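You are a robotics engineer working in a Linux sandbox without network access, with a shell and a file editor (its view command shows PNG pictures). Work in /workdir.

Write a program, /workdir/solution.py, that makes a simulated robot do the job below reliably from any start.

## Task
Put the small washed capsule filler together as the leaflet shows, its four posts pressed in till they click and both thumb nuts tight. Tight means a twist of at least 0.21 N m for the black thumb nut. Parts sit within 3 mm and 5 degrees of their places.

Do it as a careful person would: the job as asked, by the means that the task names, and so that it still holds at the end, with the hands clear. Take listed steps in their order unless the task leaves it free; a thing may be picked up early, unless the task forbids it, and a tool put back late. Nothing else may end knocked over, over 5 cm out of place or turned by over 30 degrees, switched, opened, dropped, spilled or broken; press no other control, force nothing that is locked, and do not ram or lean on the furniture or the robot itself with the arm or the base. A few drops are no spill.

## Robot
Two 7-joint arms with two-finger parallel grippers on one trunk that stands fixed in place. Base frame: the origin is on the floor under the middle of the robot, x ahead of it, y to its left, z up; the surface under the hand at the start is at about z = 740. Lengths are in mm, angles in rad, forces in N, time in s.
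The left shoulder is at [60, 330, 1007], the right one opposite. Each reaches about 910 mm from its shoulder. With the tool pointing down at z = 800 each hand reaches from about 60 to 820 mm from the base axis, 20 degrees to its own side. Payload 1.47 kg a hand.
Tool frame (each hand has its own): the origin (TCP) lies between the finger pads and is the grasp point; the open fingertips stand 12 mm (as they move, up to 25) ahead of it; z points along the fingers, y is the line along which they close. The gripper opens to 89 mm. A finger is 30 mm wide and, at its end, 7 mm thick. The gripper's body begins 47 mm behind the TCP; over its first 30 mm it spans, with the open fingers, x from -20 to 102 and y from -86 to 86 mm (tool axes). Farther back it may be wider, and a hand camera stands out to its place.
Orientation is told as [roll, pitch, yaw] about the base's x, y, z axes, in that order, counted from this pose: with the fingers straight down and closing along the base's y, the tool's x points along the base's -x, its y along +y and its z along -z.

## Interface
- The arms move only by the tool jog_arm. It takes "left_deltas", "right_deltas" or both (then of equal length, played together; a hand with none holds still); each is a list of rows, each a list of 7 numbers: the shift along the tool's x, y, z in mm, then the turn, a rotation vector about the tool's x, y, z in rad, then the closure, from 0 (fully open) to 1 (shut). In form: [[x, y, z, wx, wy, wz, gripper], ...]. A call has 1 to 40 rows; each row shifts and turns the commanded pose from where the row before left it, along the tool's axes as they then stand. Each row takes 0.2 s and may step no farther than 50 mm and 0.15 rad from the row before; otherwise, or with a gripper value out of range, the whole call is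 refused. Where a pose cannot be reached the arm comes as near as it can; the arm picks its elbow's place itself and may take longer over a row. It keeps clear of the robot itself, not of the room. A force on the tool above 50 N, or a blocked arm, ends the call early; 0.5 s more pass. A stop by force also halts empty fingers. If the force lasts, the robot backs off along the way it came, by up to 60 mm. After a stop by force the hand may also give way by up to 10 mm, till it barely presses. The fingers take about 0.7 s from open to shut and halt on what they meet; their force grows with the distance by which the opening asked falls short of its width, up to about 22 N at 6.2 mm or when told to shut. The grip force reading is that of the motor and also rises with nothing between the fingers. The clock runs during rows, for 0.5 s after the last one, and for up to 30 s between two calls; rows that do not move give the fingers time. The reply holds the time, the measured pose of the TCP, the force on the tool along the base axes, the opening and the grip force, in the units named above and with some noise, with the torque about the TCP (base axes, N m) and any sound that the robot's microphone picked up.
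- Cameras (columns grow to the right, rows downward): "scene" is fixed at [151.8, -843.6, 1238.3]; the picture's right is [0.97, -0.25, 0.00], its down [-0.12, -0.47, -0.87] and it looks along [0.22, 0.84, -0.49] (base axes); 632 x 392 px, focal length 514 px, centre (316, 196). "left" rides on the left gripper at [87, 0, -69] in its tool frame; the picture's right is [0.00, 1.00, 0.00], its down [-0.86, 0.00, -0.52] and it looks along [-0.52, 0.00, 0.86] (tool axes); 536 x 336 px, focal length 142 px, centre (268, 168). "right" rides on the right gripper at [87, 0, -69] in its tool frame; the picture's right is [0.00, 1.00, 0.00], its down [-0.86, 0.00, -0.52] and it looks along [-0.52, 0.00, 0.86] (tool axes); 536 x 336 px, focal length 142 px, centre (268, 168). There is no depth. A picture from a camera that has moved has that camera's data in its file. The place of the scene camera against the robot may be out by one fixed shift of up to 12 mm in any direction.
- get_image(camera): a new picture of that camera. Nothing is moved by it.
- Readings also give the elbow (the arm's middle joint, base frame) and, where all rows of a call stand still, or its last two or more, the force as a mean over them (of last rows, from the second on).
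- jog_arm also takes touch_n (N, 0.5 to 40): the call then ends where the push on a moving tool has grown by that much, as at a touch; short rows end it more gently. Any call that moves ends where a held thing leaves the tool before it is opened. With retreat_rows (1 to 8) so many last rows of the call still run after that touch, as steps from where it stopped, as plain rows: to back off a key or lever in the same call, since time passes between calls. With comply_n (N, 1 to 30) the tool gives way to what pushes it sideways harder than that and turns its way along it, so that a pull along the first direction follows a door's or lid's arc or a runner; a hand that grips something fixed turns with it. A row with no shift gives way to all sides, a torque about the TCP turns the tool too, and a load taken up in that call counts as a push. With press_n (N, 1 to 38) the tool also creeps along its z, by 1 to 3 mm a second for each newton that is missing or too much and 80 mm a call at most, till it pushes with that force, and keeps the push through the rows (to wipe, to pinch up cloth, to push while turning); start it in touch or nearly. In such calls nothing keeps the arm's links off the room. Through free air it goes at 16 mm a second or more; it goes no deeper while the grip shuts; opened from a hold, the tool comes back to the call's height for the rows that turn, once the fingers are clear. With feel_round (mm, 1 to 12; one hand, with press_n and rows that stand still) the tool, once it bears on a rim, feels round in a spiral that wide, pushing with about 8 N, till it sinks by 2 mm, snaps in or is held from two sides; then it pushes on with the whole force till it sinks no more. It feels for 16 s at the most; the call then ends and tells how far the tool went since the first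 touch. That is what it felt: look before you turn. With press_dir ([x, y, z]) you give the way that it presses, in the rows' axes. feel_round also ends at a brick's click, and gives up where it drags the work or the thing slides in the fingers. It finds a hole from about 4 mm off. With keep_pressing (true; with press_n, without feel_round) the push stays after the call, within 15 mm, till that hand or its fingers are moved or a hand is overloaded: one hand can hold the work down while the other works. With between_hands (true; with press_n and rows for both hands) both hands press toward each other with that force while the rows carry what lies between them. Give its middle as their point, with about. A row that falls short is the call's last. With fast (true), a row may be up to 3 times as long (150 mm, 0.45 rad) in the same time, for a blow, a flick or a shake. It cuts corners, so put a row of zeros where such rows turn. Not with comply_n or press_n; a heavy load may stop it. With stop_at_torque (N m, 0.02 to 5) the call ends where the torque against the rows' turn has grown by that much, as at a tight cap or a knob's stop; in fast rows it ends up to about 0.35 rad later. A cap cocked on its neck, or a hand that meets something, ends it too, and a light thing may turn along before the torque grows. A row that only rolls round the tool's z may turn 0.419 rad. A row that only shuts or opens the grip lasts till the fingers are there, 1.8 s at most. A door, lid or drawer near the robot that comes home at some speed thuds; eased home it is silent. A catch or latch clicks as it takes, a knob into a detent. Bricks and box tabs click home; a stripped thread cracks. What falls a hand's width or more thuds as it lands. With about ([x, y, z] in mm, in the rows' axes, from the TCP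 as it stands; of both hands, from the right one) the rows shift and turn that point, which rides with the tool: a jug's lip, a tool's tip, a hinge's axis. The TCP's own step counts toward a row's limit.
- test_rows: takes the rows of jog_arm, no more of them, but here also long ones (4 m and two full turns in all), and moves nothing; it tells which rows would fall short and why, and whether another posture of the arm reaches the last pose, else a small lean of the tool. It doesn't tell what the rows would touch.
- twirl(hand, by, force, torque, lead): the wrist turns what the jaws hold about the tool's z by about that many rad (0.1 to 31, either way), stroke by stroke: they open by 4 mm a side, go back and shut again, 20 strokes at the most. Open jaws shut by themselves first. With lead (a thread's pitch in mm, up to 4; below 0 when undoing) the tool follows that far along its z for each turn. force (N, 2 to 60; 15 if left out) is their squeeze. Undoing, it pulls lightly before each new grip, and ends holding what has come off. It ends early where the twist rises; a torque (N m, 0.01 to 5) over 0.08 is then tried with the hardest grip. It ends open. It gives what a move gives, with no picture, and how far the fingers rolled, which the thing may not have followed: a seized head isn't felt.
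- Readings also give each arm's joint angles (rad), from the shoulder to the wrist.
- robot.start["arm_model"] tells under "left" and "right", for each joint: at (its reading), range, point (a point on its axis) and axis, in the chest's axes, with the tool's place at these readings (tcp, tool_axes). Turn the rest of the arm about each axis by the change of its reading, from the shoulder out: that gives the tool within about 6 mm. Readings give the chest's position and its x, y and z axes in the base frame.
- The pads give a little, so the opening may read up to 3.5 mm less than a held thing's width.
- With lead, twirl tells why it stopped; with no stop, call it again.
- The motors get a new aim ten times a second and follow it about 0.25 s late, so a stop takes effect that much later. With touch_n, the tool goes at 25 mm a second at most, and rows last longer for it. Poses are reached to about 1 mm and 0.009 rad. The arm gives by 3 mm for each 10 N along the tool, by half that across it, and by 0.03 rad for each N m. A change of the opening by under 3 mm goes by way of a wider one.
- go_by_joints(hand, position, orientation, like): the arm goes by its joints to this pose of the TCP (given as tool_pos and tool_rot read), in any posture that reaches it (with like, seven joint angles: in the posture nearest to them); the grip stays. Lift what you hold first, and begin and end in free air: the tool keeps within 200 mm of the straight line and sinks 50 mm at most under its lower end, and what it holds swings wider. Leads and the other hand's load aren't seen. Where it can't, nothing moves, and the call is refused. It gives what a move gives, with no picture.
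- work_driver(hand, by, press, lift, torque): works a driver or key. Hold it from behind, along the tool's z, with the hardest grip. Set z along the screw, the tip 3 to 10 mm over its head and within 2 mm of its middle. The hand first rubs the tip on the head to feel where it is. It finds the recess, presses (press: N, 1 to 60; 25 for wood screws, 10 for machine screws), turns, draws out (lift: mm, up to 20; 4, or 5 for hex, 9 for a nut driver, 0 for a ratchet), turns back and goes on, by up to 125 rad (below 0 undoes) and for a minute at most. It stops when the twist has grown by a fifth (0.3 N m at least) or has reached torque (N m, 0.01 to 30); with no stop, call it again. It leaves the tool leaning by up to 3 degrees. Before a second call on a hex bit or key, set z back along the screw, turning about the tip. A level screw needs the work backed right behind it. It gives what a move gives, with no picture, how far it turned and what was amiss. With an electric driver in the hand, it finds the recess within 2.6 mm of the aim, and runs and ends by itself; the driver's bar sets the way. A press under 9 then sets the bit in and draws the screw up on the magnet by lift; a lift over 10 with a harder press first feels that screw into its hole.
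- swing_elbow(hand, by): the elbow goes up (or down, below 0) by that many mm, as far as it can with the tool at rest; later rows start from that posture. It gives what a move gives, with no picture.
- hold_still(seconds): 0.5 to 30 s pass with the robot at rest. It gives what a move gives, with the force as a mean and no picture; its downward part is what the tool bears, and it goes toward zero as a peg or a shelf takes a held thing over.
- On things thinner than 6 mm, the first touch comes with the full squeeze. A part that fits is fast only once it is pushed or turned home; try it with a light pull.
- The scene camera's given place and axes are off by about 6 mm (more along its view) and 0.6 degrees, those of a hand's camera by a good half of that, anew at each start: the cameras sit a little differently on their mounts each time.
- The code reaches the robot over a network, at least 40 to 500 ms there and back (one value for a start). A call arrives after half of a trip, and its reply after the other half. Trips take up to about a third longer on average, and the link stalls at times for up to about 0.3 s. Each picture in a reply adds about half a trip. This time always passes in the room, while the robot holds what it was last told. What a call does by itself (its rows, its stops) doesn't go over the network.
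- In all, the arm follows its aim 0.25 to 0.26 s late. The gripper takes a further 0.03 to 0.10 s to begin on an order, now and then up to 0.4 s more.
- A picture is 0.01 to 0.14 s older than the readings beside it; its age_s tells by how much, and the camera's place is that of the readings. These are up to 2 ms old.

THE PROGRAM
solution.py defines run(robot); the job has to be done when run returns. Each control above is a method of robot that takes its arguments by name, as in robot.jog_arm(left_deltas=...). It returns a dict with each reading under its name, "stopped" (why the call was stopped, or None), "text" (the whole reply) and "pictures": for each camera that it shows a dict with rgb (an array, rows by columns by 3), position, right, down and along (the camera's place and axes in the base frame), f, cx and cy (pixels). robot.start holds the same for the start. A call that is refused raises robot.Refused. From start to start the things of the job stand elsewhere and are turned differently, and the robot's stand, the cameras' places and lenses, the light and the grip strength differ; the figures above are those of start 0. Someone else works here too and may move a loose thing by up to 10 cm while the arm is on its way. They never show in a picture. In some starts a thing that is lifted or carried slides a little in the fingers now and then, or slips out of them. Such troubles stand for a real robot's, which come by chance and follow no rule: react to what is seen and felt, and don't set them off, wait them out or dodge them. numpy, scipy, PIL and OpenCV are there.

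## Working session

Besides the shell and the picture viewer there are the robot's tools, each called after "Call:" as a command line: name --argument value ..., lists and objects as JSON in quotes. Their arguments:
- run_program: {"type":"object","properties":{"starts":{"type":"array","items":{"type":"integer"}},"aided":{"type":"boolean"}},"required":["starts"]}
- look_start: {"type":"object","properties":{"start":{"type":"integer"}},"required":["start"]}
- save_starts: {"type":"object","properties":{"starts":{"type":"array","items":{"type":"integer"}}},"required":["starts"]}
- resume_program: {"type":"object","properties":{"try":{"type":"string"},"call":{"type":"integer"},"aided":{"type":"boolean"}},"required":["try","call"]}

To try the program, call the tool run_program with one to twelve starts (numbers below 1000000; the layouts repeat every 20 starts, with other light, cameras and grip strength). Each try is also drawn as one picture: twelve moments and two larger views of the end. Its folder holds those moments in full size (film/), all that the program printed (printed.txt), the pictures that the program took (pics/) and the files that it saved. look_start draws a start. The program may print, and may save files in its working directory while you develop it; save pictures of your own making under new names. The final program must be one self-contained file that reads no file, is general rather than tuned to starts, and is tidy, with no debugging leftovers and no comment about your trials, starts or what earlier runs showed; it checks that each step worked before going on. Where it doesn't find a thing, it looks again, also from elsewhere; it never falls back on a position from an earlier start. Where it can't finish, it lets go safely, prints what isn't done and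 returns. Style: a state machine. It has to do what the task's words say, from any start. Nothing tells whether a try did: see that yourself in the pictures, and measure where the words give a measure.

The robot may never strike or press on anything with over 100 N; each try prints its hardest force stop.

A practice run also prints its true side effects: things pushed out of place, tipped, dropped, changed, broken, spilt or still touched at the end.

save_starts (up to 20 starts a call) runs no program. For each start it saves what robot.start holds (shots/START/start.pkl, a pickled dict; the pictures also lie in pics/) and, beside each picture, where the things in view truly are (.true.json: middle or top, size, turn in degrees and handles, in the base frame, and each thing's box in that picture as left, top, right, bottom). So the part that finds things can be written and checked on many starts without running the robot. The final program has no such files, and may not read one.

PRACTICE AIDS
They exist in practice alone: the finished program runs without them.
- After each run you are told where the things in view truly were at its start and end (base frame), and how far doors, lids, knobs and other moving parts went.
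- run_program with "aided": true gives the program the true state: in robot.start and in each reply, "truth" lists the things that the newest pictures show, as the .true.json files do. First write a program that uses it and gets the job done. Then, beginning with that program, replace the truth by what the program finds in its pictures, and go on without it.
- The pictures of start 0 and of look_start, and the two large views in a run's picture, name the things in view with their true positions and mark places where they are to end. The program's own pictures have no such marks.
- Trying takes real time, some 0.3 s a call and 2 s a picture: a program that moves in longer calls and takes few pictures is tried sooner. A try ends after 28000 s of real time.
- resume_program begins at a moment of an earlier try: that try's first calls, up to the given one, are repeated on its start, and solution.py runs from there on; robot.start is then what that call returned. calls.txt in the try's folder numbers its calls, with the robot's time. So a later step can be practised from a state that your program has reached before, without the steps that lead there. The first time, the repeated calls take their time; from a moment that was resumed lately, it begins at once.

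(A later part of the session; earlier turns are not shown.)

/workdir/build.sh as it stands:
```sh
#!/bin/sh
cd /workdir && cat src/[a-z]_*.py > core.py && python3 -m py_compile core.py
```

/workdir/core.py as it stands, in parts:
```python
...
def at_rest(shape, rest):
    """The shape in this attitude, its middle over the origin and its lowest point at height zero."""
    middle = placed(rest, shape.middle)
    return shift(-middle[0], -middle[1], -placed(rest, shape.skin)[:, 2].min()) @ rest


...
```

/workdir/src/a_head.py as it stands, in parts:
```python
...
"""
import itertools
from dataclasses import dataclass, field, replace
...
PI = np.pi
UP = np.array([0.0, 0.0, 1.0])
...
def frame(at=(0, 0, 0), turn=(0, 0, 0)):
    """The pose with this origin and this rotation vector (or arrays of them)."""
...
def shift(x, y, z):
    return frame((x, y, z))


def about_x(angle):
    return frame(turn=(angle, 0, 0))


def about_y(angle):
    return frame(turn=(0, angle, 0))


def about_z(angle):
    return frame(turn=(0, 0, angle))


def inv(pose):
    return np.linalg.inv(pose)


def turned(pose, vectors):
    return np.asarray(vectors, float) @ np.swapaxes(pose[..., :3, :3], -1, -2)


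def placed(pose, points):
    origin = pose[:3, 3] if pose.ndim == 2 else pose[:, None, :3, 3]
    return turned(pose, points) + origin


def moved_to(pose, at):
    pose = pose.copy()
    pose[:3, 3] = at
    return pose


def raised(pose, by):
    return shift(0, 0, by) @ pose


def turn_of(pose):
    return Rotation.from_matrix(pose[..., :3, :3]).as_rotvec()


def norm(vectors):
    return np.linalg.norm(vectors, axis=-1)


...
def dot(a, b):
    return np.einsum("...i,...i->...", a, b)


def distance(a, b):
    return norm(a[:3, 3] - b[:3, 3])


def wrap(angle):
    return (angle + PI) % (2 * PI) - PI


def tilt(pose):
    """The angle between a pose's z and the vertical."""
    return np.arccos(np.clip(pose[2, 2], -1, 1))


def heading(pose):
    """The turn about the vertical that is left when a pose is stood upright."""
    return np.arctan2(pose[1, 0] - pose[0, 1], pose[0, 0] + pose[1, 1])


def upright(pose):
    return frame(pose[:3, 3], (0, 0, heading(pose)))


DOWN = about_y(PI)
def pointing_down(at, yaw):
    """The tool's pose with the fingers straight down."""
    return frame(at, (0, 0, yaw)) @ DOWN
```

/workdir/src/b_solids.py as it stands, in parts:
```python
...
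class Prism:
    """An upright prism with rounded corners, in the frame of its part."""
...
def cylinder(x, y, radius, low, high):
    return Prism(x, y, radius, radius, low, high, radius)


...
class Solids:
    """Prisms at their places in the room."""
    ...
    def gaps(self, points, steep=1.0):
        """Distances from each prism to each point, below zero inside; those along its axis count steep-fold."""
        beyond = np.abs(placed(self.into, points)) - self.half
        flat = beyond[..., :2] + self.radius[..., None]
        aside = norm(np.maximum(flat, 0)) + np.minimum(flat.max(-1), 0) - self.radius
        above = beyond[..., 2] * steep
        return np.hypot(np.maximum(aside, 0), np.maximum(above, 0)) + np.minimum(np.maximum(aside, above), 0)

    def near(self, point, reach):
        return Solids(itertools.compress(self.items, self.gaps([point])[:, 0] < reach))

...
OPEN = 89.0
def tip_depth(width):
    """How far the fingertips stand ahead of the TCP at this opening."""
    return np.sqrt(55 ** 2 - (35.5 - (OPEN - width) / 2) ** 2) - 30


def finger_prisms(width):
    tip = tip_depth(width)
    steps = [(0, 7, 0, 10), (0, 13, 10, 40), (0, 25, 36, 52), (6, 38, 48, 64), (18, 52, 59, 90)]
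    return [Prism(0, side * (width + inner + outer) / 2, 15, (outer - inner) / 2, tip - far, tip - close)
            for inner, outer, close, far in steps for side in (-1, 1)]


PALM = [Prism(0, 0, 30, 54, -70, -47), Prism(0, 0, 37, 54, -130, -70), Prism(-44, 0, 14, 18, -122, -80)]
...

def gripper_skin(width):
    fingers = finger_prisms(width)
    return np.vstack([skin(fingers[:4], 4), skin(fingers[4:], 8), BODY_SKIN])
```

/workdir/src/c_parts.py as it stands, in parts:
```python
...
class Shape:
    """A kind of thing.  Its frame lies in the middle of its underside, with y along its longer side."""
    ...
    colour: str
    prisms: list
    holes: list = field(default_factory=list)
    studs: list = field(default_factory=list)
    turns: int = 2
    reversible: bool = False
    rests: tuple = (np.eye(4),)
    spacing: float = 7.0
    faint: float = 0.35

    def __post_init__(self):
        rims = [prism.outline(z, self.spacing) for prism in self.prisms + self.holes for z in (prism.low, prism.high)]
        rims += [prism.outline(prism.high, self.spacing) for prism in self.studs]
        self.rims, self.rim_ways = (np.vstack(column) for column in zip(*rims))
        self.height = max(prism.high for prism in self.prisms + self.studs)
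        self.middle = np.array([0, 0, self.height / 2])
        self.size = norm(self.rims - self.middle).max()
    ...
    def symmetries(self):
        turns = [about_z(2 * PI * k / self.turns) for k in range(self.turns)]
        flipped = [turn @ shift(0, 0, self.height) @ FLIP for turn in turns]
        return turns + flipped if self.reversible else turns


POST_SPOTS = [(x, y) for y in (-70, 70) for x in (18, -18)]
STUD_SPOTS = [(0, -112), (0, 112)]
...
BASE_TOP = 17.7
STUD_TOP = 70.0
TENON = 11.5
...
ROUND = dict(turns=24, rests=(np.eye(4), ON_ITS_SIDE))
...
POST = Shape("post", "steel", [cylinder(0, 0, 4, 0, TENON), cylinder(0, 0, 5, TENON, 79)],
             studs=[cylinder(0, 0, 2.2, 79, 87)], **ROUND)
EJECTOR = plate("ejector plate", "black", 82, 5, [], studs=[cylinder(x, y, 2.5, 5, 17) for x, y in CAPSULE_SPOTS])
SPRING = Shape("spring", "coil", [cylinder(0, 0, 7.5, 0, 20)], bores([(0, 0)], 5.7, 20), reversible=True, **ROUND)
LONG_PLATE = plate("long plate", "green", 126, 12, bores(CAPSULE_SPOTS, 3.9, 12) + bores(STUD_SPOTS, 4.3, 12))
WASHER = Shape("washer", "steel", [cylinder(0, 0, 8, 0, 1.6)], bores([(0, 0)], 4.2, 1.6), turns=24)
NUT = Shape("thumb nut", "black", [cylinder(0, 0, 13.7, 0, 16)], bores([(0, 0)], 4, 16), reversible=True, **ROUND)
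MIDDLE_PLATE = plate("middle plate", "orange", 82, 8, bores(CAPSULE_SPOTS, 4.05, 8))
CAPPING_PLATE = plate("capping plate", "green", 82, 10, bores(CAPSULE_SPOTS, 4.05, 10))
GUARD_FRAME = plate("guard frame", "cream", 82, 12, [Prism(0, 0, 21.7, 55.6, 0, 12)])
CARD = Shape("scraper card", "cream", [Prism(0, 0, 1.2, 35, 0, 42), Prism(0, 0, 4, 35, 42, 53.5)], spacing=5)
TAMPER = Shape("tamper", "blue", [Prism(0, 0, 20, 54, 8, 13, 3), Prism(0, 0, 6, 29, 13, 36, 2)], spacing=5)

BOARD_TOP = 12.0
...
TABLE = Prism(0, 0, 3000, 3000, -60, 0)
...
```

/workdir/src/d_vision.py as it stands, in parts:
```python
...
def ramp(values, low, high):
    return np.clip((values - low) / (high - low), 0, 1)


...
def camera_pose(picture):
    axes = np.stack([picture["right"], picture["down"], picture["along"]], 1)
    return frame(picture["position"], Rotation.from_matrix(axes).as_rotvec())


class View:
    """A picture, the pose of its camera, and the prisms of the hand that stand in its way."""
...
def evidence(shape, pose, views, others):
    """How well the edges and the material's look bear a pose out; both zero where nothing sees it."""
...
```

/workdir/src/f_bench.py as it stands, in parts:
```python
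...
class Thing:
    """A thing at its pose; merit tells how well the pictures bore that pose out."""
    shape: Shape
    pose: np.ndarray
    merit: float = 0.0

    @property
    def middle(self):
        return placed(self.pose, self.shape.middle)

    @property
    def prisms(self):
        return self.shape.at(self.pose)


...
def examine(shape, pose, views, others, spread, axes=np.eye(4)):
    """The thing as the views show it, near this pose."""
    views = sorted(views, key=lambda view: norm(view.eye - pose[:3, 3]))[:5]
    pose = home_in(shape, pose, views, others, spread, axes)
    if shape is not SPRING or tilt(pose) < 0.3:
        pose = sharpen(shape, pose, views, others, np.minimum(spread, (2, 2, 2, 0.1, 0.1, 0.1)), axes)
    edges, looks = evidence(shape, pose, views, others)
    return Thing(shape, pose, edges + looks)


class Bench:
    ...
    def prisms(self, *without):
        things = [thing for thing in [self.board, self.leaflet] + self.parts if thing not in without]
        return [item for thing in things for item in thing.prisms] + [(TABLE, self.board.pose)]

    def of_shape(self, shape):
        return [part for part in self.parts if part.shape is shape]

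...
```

View /workdir/v/a.png

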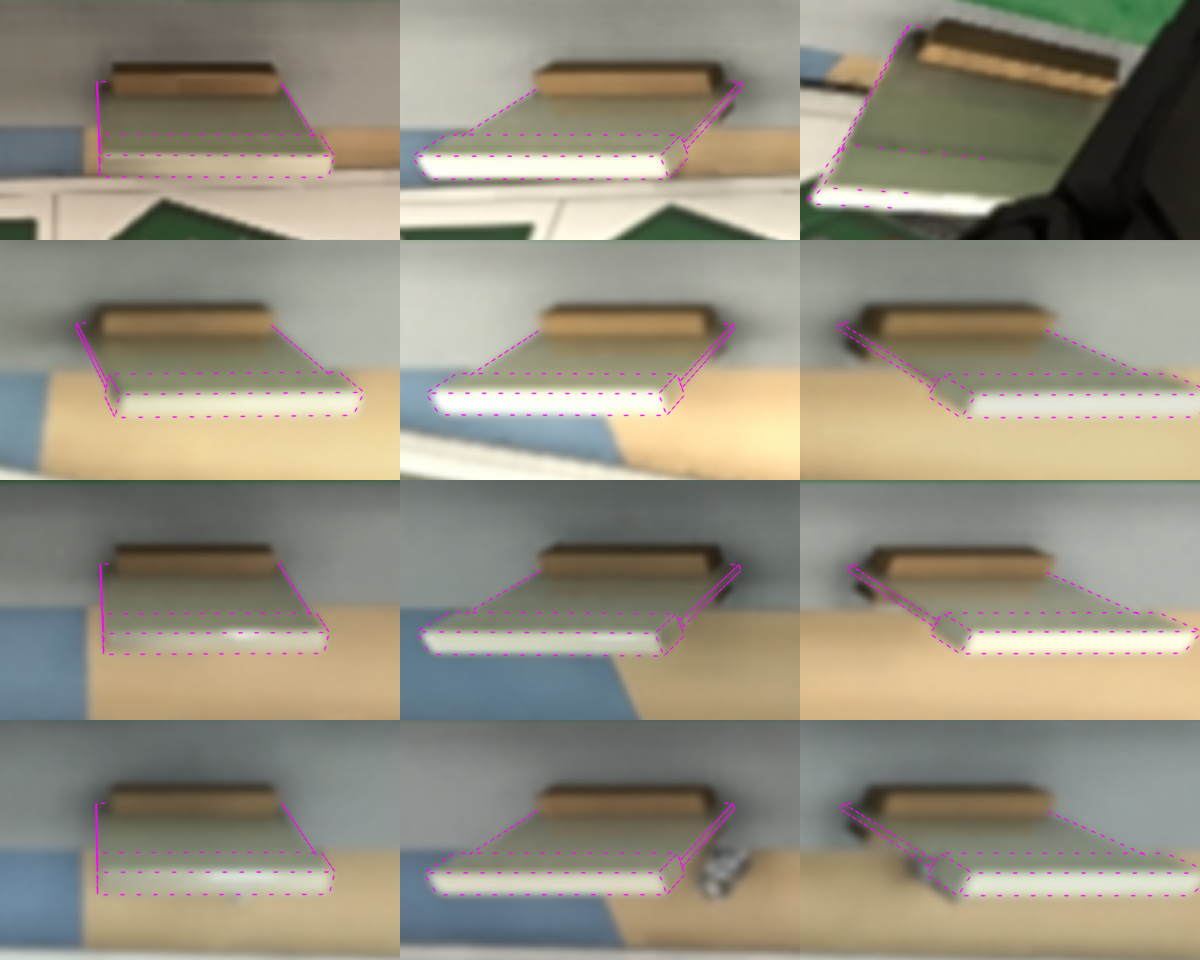

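```bash
cd /workdir
python3 - <<'EOF'
p='/workdir/src/c_parts.py'; s=open(p).read()
s=s.replace('CARD = Shape("scraper card", "cream",','CARD = Shape("scraper card", "none",').replace("42, 53.5)], spacing=5)","42, 53.5)], spacing=5,\n             faint=0.25)")
s=s.replace("Prism(0, 0, 6, 29, 13, 36, 2)], spacing=5)","Prism(0, 0, 6, 29, 13, 36, 2)],\n               studs=[Prism(0, 0, 15.5, 48, 0, 8)], spacing=5)")
s=s.replace("faint: float = 0.35","faint: float = 0.6")
s=s.replace("studs=[cylinder(0, 0, 2.2, 79, 87)], **ROUND)","studs=[cylinder(0, 0, 2.2, 79, 87)], faint=0.35, **ROUND)")
s=s.replace("4.2, 1.6), turns=24)","4.2, 1.6), turns=24, faint=0.5)")
open(p,'w').write(s)
p='/workdir/src/f_bench.py'; s=open(p).read()
s=s.replace('''    edges, looks = evidence(shape, pose, views, others)
    return Thing(shape, pose, edges + looks)
''','''    return Thing(shape, pose, sum(evidence(shape, pose, views, others)))


def squared_up(thing):
    """A round thing's pose, spun about its axis so that its x is horizontal-ahead or, when it lies, uppermost."""
    if thing.shape.turns <= 2:
        return thing.pose
    wanted = (UP if 0.3 < tilt(thing.pose) < PI - 0.3 else np.array([1.0, 0, 0])) @ thing.pose[:3, :3]
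    return thing.pose @ about_z(np.arctan2(wanted[1], wanted[0]))


class Room:
    """What a hand has to keep clear of: as solids, and as a skyline that is widened all round."""
    CELL, HALF = 4.0, 700.0

    def __init__(self, things, table):
        self.solids = Solids([item for thing in things for item in thing.prisms] + [(TABLE, table)])
        self.corner = table[:2, 3] - self.HALF
        points = np.vstack([placed(thing.pose, thing.shape.skin) for thing in things])
        tops = np.full((int(2 * self.HALF / self.CELL),) * 2, table[2, 3] + BOARD_TOP + SPRING.height, np.float32)
        np.maximum.at(tops, self.cells(points), points[:, 2])
        self.tops = cv2.dilate(tops, cv2.getStructuringElement(cv2.MORPH_ELLIPSE, (9, 9)))

    def cells(self, points):
        cells = np.clip((points[..., :2] - self.corner) / self.CELL, 0, 2 * self.HALF / self.CELL - 1).astype(int)
        return cells[..., 0], cells[..., 1]

    def overlap(self, points):
        """How far each point lies under the skyline."""
        return self.tops[self.cells(points)] - points[..., 2]

    def clearance(self, points):
        """The least gap between the points and the solids; heights are known better, and count fourfold."""
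        return self.solids.gaps(points[self.overlap(points) > -8], steep=4).min(initial=8.0)
''')
s=s.replace('''    def of_shape(self, shape):''','''    def room(self, *without):
        things = [thing for thing in [self.board, self.leaflet] + self.parts if thing not in without]
        return Room(things, self.board.pose)

    def floors(self, centre, half):
        """The heights of the broad level surfaces around a spot."""
        axes = [np.linspace(middle - reach, middle + reach, 25) for middle, reach in zip(centre, half)]
        spots = np.stack(np.meshgrid(*axes, [0]), -1).reshape(-1, 3)
        levels, counts = np.unique(np.round(Solids(self.prisms(self.leaflet)).heights(spots)), return_counts=True)
        floors = []
        for level in levels[np.argsort(-counts)][:np.sum(counts >= 6)]:
            if all(abs(level - floor) > 3 for floor in floors):
                floors.append(level)
        return floors

    def of_shape(self, shape):''')
open(p,'w').write(s)
EOF
cat > src/g_arm.py <<'EOF'
# ---------------------------------------------------------------- the arms

class Mishap(Exception):
    """Something went otherwise than planned; the job goes on from a fresh look."""


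class Dropped(Mishap):
    """The held part has left the fingers."""


class Arm:
    """One arm with its gripper and its camera.  A held part is its load, posed in the tool's frame."""

    def __init__(self, robot, name):
        self.robot, self.name = robot, name
        self.side = 1 if name == "left" else -1
        self.shoulder = np.array([60.0, 330.0 * self.side, 1007.0])
        self.home = pointing_down((330, 480 * self.side, 1020), 0.9 * self.side)
        self.closure = 0.0
        self.load = None
        self.note(robot.start)
        self.mount = inv(self.pose) @ camera_pose(robot.start["pictures"][name])

    def note(self, reply):
        turn = Rotation.from_euler("xyz", reply[f"{self.name}_tool_rot"]).as_rotvec()
        self.pose = frame(reply[f"{self.name}_tool_pos"], turn) @ DOWN
        self.width = reply[f"{self.name}_grip_width"]
        self.roll = reply[f"{self.name}_joint angles"][6]
        self.stopped = reply["stopped"] or ""
        self.heard = str(reply.get("heard") or "")

    @property
    def load_pose(self):
        return self.pose @ self.load.pose

    # -- what the arm can reach

    def outward(self, pose):
        """The horizontal way from the shoulder to the wrist."""
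        return (pose[:3, 3] - 230 * pose[:3, 2] - self.shoulder)[:2]

    def bearing(self, pose):
        return np.arctan2(*self.outward(pose)[::-1])

    def winding(self, pose):
        """About how far the last joint stands from its lower stop at a pose."""
        return (self.side * (heading(pose @ DOWN) - self.bearing(pose)) + 0.2) % (2 * PI) - 0.2

    def strain(self, pose):
        """Zero for a pose well within reach, up to about 1 at its limits, infinite beyond them."""
        reach, winding = norm(self.outward(pose)), self.winding(pose)
        if not (215 < reach < 716 and 0.1 < winding < 5.8):
            return np.inf
        return ramp(reach, 650, 716) + ramp(reach, 280, 215) + 0.5 * ramp(abs(winding - 2.95), 2.5, 2.85)

    def route(self, waypoints, step, turn_step=0.14):
        """Poses in straight lines through the waypoints, turning the way round that the wrist allows."""
        poses = [self.pose]
        winding = self.roll + PI + wrap(self.winding(self.pose) - self.roll - PI)
        for end in waypoints:
            start = poses[-1]
            yaws = [heading(pose @ DOWN) for pose in (start, end)]
            leans = [turn_of(about_z(-yaw) @ pose @ DOWN) for yaw, pose in zip(yaws, (start, end))]
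            turn = wrap(yaws[1] - yaws[0])
            winding += self.side * (turn - wrap(self.bearing(end) - self.bearing(start)))
            laps = int(winding < -0.4) - int(winding > 6.3) if abs(turn) > 0.2 else 0
            turn, winding = turn + self.side * 2 * PI * laps, winding + 2 * PI * laps
            count = int(np.ceil(max(distance(start, end) / step, (abs(turn) + norm(leans[1] - leans[0])) / turn_step)))
            for share in np.arange(1, count + 1) / max(count, 1):
                at = start[:3, 3] + share * (end[:3, 3] - start[:3, 3])
                lean = leans[0] + share * (leans[1] - leans[0])
                poses.append(frame(at, (yaws[0] + share * turn) * UP) @ frame(turn=lean) @ DOWN)
        return np.array(poses)

    def rows(self, poses):
        steps = inv(poses[:-1]) @ poses[1:]
        return [[*map(float, step[:3, 3]), *map(float, turn_of(step)), self.closure] for step in steps]

    def reaches(self, *waypoints):
        try:
            reply = self.robot.test_rows(**{f"{self.name}_deltas": self.rows(self.route(waypoints, 200, 0.7))})
        except self.robot.Refused:
            return False
        return "every row is in reach" in reply

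    # -- moving

    def jog(self, rows, **guards):
        """Plays rows, and tells whether they ran to their end."""
        for first in range(0, len(rows), 40):
            self.note(self.robot.jog_arm(**{f"{self.name}_deltas": rows[first:first + 40]}, **guards))
            if self.load and self.width < 3:
                raise Dropped(f"the {self.load.shape.name} left the fingers")
            if self.stopped:
                return False
        return True

    def move(self, *waypoints, step=40):
        if not self.jog(self.rows(self.route(waypoints, step))):
            self.wait()
            raise Mishap(f"the {self.name} arm was stopped: {self.stopped}")

    def probe(self, target, touch, step=2):
        """Moves slowly toward a pose, and tells whether it touched something on the way."""
        return not self.jog(self.rows(self.route([target], step)), touch_n=touch)

    def wait(self, rows=3, **guards):
        return self.jog([[0, 0, 0, 0, 0, 0, self.closure]] * rows, **guards)

    def press_down(self, force, rows=5, **guards):
        self.wait(rows, press_n=force, press_dir=[float(value) for value in -self.pose[2, :3]], **guards)

    def settle(self, target, point=(0, 0, 0), within=0.5):
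        """Nudges the tool until this point of it stands where it would at the target pose."""
        for gain in (1, 0.9, 0.7, 0.7, 0.6, 0.6):
            error, turn = placed(target, point) - placed(self.pose, point), turn_of(inv(self.pose) @ target)
            if norm(error * (1, 1, 0.5)) <= within and norm(turn) < 0.012:
                return
            swung = self.pose @ shift(*point) @ frame(turn=gain * turn * (norm(turn) > 0.006)) @ inv(shift(*point))
            self.move(shift(*gain * error) @ swung, step=5)
        if norm(placed(target, point) - placed(self.pose, point)) > 3:
            raise Mishap(f"the {self.name} arm does not get to its pose")

    def travel(self, target, room, opening=None):
        """Goes up as far as the skyline asks, across, and down to the target."""
        if opening is not None:
            self.closure = closure_for(opening)
        cloud = np.vstack([self.cloud(self.width), self.cloud(opening or self.width)])[::3]
        poses = self.route([target], 12, 0.1)
        cruise = (poses[:, 2, 3] + room.overlap(placed(poses, cloud)).max(1)).max() + 12
        if (room.overlap(placed(poses, cloud)) < -12).all():
            return self.move(target)
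        start, end = (raised(pose, max(0, cruise - pose[2, 3])) for pose in (self.pose, target))
        if end[2, 3] - target[2, 3] > 5 and distance(start, end) > 60:
            self.move(start, end)
            return self.move(end, target, step=15)
        return self.move(start, end, target, step=40 if distance(start, end) > 60 else 15)

    def cloud(self, opening):
        """Points all over the gripper and its load, in the tool's frame."""
        load = [np.repeat(placed(self.load.pose, self.load.shape.skin), 3, 0)] if self.load else []
        return np.vstack([gripper_skin(opening)] + load)

    # -- the fingers and the camera

    def open_to(self, width):
        self.load, self.closure = None, closure_for(width)
        self.wait(2)

    def shut(self):
        self.closure = 1.0
        self.wait(2)

    def view(self, picture):
        blinds = [(prism, self.pose) for prism in finger_prisms(self.width) + PALM]
        return View(picture, self.pose @ self.mount, blinds)

    def look(self):
        return self.view(self.robot.get_image(camera=self.name)["pictures"][self.name])

    def viewpoint(self, eye, attitude, room):
        """The tool's pose in this attitude with the camera at this place, or as much higher as the skyline asks."""
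        pose = moved_to(attitude, eye - turned(attitude, self.mount[:3, 3]))
        return raised(pose, max(0, room.overlap(placed(pose, self.cloud(self.width))).max() + 14))


def closure_for(width):
    return float(np.clip(1 - width / OPEN, 0, 1))


EOF
cat > src/h_plan.py <<'EOF'
# ---------------------------------------------------------------- the leaflet's steps, and ways to hold the parts

@dataclass(eq=False)
class Place:
    """Where a part is put, in the base's frame.

    entry: the height of the part's underside at which it first meets what guides it.
    drop:  how far above the place it may be let go, to slide the rest of the way.
    """
    shape: Shape
    pose: np.ndarray
    entry: float
    drop: float = 3.0
    touch: float = 6.0
    part: Thing = None


POST_TOP = BASE_TOP - TENON + POST.height
SPRING_SEAT = BASE_TOP + 5
DECK = SPRING_SEAT + SPRING.height + LONG_PLATE.height
NUT_SEAT = DECK + WASHER.height
NUT_START = STUD_TOP - 7
CAPPED = DECK + MIDDLE_PLATE.height + CAPPING_PLATE.height
TIGHT = 0.3


def leaflet_steps():
    def centred(shape, z):
        return [Place(shape, shift(0, 0, z), POST_TOP, drop=5)]

    return [[Place(POST, shift(x, y, BASE_TOP - TENON), BASE_TOP, drop=7, touch=5) for x, y in POST_SPOTS],
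            centred(EJECTOR, BASE_TOP),
            [Place(SPRING, shift(x, y, SPRING_SEAT), POST_TOP, drop=45, touch=4) for x, y in POST_SPOTS],
            centred(LONG_PLATE, DECK - LONG_PLATE.height),
            [Place(WASHER, shift(x, y, DECK), STUD_TOP, drop=8, touch=3) for x, y in STUD_SPOTS],
            [Place(NUT, shift(x, y, NUT_START), STUD_TOP, drop=3.5, touch=3) for x, y in STUD_SPOTS],
            centred(MIDDLE_PLATE, DECK),
            centred(CAPPING_PLATE, DECK + MIDDLE_PLATE.height),
            centred(GUARD_FRAME, CAPPED),
            [Place(CARD, shift(-47, 0, BASE_TOP), 27.5, touch=3)],
            [Place(TAMPER, shift(0, 0, CAPPED - 8), CAPPED + GUARD_FRAME.height, touch=4)]]


@dataclass(eq=False)
class Hold:
    """A way to grip a part: the tool's pose in the part's frame, the width between the pads, and a reluctance."""
    grip: np.ndarray
    width: float
    cost: float


def hold(width, tips, cost=0.0, lean=0.0, yaw=0.0, roll=0.0):
    """The hold that has the middle of the fingertips at this point of the part."""
    grip = shift(*tips) @ about_z(yaw) @ about_x(roll) @ about_y(lean) @ DOWN @ shift(0, 0, -tip_depth(width))
    return Hold(grip, width, cost)


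def slanted(radius, along, cost):
    """A hold at 45 degrees on a round part: it can be taken up lying, by the fingers' corners, and set upright."""
    corner = 15 * np.sqrt(0.5)
    return hold(2 * radius, (corner + 1.3 - min(radius, 9), 0, along - corner), cost, lean=PI / 4)


def round_holds(radius, low, high):
    width = 2 * radius
    return ([hold(width, (0, 0, low)), hold(width, (0, 0, high), 0.4)]
            + [hold(width, (aside, 0, high), 0.8) for aside in (-7, 7)]
            + [hold(width, (0, 0, high), 1.0, lean) for lean in (-0.35, 0.35)])


def plate_holds(tips):
    return [hold(58, (0, along, tips), abs(along) / 16, yaw=PI / 2) for along in (0, -14, 14, -28, 28)]


HOLDS = {
    POST: [hold(10, (0, 0, 59))] + [slanted(5, along, 1.5 + k / 4) for k, along in enumerate((62, 50, 72))],
    SPRING: round_holds(7.5, 6, 11) + [slanted(7.5, along, 1.5 + abs(along - 10) / 8) for along in (10, 13, 7)],
    WASHER: [hold(16, (0, 0, -2)), hold(16, (0, 0, 0.7), 1.0)],
    NUT: round_holds(13.4, 4, 8) + [slanted(13.4, 8, 1.5)],
    EJECTOR: plate_holds(1.2), MIDDLE_PLATE: plate_holds(1.5), LONG_PLATE: plate_holds(2),
    CAPPING_PLATE: plate_holds(2), GUARD_FRAME: plate_holds(2),
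    CARD: [hold(70, (aside, 0, 39)) for aside in (-5, 5)],
    TAMPER: [hold(12, (0, 0, 22), yaw=PI / 2)] + [hold(12, (0, 0, 26), 1, lean, PI / 2) for lean in (-0.35, 0.35)],
}
SCREWING = HOLDS[NUT][0]
RELEASE_SLACK = 4.0


@dataclass(eq=False)
class Plan:
    """With which arm and hold a part is taken, how wide the fingers open for it, and where it is let go."""
    arm: Arm
    hold: Hold
    grasp: np.ndarray
    opening: float
    goal: np.ndarray


def crowding(room, tool, width, slack):
    """Zero where the fingers have ample room to open by this slack a side, infinite where they would touch."""
    gap = slack + 1
    for opening in (width + 2 * slack, width):
        gap = min(gap, room.clearance(placed(tool, gripper_skin(opening))))
        if gap < 1.2:
            return np.inf
    return 8 / gap - 1


def ways_to_take(part, way, arm, room):
    """Each feasible grasp with this hold: its cost, the tool's pose and the opening."""
    for symmetry in part.shape.symmetries():
        tool = squared_up(part) @ symmetry @ way.grip
        level = abs(tool[2, 1]) < (0.1 if part.shape.turns > 2 else 0.6)
        if level and tool[2, 2] < -0.5 and np.isfinite(arm.strain(tool)):
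            cost, slack = min((crowding(room, tool, way.width, slack), slack) for slack in (7, 4))
            if np.isfinite(cost):
                turning = abs(arm.winding(tool) - arm.winding(arm.pose))
                yield cost + arm.strain(tool) + 0.08 * turning, tool, way.width + 2 * slack


def ways_to_leave(goals, drop, way, arm, room):
    """Each feasible release with this hold, at one of the goals or within the drop above it: its cost and pose."""
    for goal in goals:
        if np.isfinite(arm.strain(goal @ way.grip)):
            heights = np.linspace(0, 0.6 * drop, 4) if drop else [0]
            cost, height = min((crowding(room, raised(goal, height) @ way.grip, way.width, RELEASE_SLACK)
                                + 0.02 * height, height) for height in heights)
            if np.isfinite(cost):
                yield cost + arm.strain(goal @ way.grip), raised(goal, height)


def plan_move(part, goals, drop, arms, room, shunned=()):
    """The easiest plan that takes the part to one of the goals, or None.  The first of the arms is preferred."""
    plans = []
    for way, (rank, arm) in itertools.product(HOLDS[part.shape], enumerate(arms)):
        if plans and min(cost for cost, _ in plans) < way.cost + 0.9:
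            continue
        takes = list(ways_to_take(part, way, arm, room))
        for leave, goal in ways_to_leave(goals, drop, way, arm, room) if takes else ():
            for take, grasp, opening in takes:
                turning = abs(arm.winding(goal @ way.grip) - arm.winding(grasp))
                failed = sum(distance(grasp, old) < 8 and dot(grasp[:3, 1], old[:3, 1]) ** 2 > 0.8 for old in shunned)
                cost = way.cost + take + leave + 0.1 * turning + 0.4 * rank + failed
                plans.append((cost, Plan(arm, way, grasp, opening, goal)))
    tried = []
    for _, plan in sorted(plans, key=lambda entry: entry[0]):
        ends = (plan.grasp, plan.goal @ plan.hold.grip)
        if len(tried) < 15 and not any(arm is plan.arm and np.allclose(ends, old, atol=0.4) for arm, old in tried):
            tried.append((plan.arm, ends))
            if plan.arm.reaches(*(raised(end, height) for end in ends for height in (100, 0, 100))):
                return plan
    return None


def free_spots(part, attitude, bench, arms, count=6):
    """Poses in this attitude on the board or the table, with ample room and in reach of all these arms."""
    room, resting = bench.room(part), at_rest(part.shape, attitude)
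    around = np.vstack([placed(resting, part.shape.skin) * (1, 1, 0) + 22 * way for way in
                        np.array([(1, 0, 0), (-1, 0, 0), (0, 1, 0), (0, -1, 0)])])[::5]
    spots = []
    for x, y in itertools.product(np.arange(-150, 170, 20), np.arange(-450, 450, 20)):
        at = placed(bench.board.pose, (x, y, 0))
        if all(260 < norm((at - arm.shoulder)[:2]) < 690 for arm in arms):
            spots.append((norm(at - part.middle), at))
    poses = []
    for _, at in sorted(spots, key=lambda entry: entry[0]):
        heights = room.solids.near(at, part.shape.size + 130).heights(around + at)
        if np.ptp(heights) < 1 and heights[0] < at[2] + BOARD_TOP + 2 and norm((at - part.middle)[:2]) > 25:
            poses.append(shift(at[0], at[1], heights[0]) @ resting)
        if len(poses) == count:
            break
    return poses


EOF
sed -i 's/^def gripper_skin(width):/@functools.lru_cache(maxsize=64)\ndef gripper_skin(width):/' src/b_solids.py; sed -i 's/^import itertools/import enum\nimport functools\nimport itertools/' src/a_head.py; ./build.sh; sed -n 1,12p runs/011_start0/calls.txt | cut -c1-200; grep -n "twirl\|rolled" runs/011_start0/printed.txt | cut -c1-330 | tail -8
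```

```text
1 3.2 s jog_arm
2 5.0 s jog_arm
3 5.9 s jog_arm
4 6.8 s jog_arm
5 7.6 s jog_arm
6 8.5 s jog_arm
7 9.4 s jog_arm
8 10.3 s jog_arm
9 11.1 s jog_arm
10 13.0 s jog_arm
11 14.2 s jog_arm
12 16.9 s jog_arm
5:twirl 12.56 9.4 54s [445.3, 121.4, 841.7] [-0.002, 0.005, 2.84] F [-0.3, 0.4, -0.7] M [-0.02, 0.03, 0.0] w 40.3 0.0 {'fingers rolled': '12.566', 'strokes': '6'}
6:twirl 14.56960000000012 11.3 64s [445.2, 121.6, 839.8] [-0.011, -0.002, 0.843] F [-0.3, -0.6, 0.0] M [0.0, 0.01, -0.04] w 39.3 0.1 {'fingers rolled': '14.573', 'strokes': '6'}
9:twirl 31 10.1 75s [443.7, -103.3, 841.0] [0.005, 0.01, 0.061] F [-0.6, 0.6, -0.7] M [0.01, 0.02, -0.01] w 41.9 0.0 {'fingers rolled': '15.359', 'strokes': '6'}
10:twirl 31 11.6 81s [443.2, -104.7, 839.5] [0.021, 0.009, 0.235] F [-0.1, 0.3, -0.2] M [-0.01, 0.0, -0.02] w 41.9 0.0 {'fingers rolled': '15.533', 'strokes': '6'}
11:twirl 31 12.9 75s [438.4, -105.6, 838.2] [0.0, -0.017, 2.384] F [-0.9, -0.1, 0.1] M [-0.01, 0.0, -0.02] w 42.5 0.1 {'stopped': 'the twist at the wrist rose to the torque asked for', 'fingers rolled': '8.186', 'strokes': '5'}
12:twirl 1 12.9 19s [438.3, -105.5, 838.2] [-0.002, -0.016, 2.313] F [0.3, 0.1, 1.2] M [-0.03, 0.01, 0.0] w 39.4 0.1 {'stopped': 'the twist at the wrist rose to the torque asked for', 'fingers rolled': '0.017', 'strokes': '2'}
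13:twirl 31 10.5 41s [444.7, 118.3, 840.6] [-0.009, 0.0, 2.021] F [-0.3, -0.1, -0.2] M [-0.02, -0.02, 0.07] w 42.1 0.1 {'stopped': 'the twist at the wrist rose to the torque asked for', 'fingers rolled': '4.573', 'strokes': '3'}
14:twirl 1 10.7 20s [444.9, 117.9, 840.4] [-0.009, 0.002, 2.002] F [-0.4, 0.6, 0.4] M [-0.02, 0.0, 0.0] w 39.2 0.1 {'stopped': 'the twist at the wrist rose to the torque asked for', 'strokes': '2'}
```

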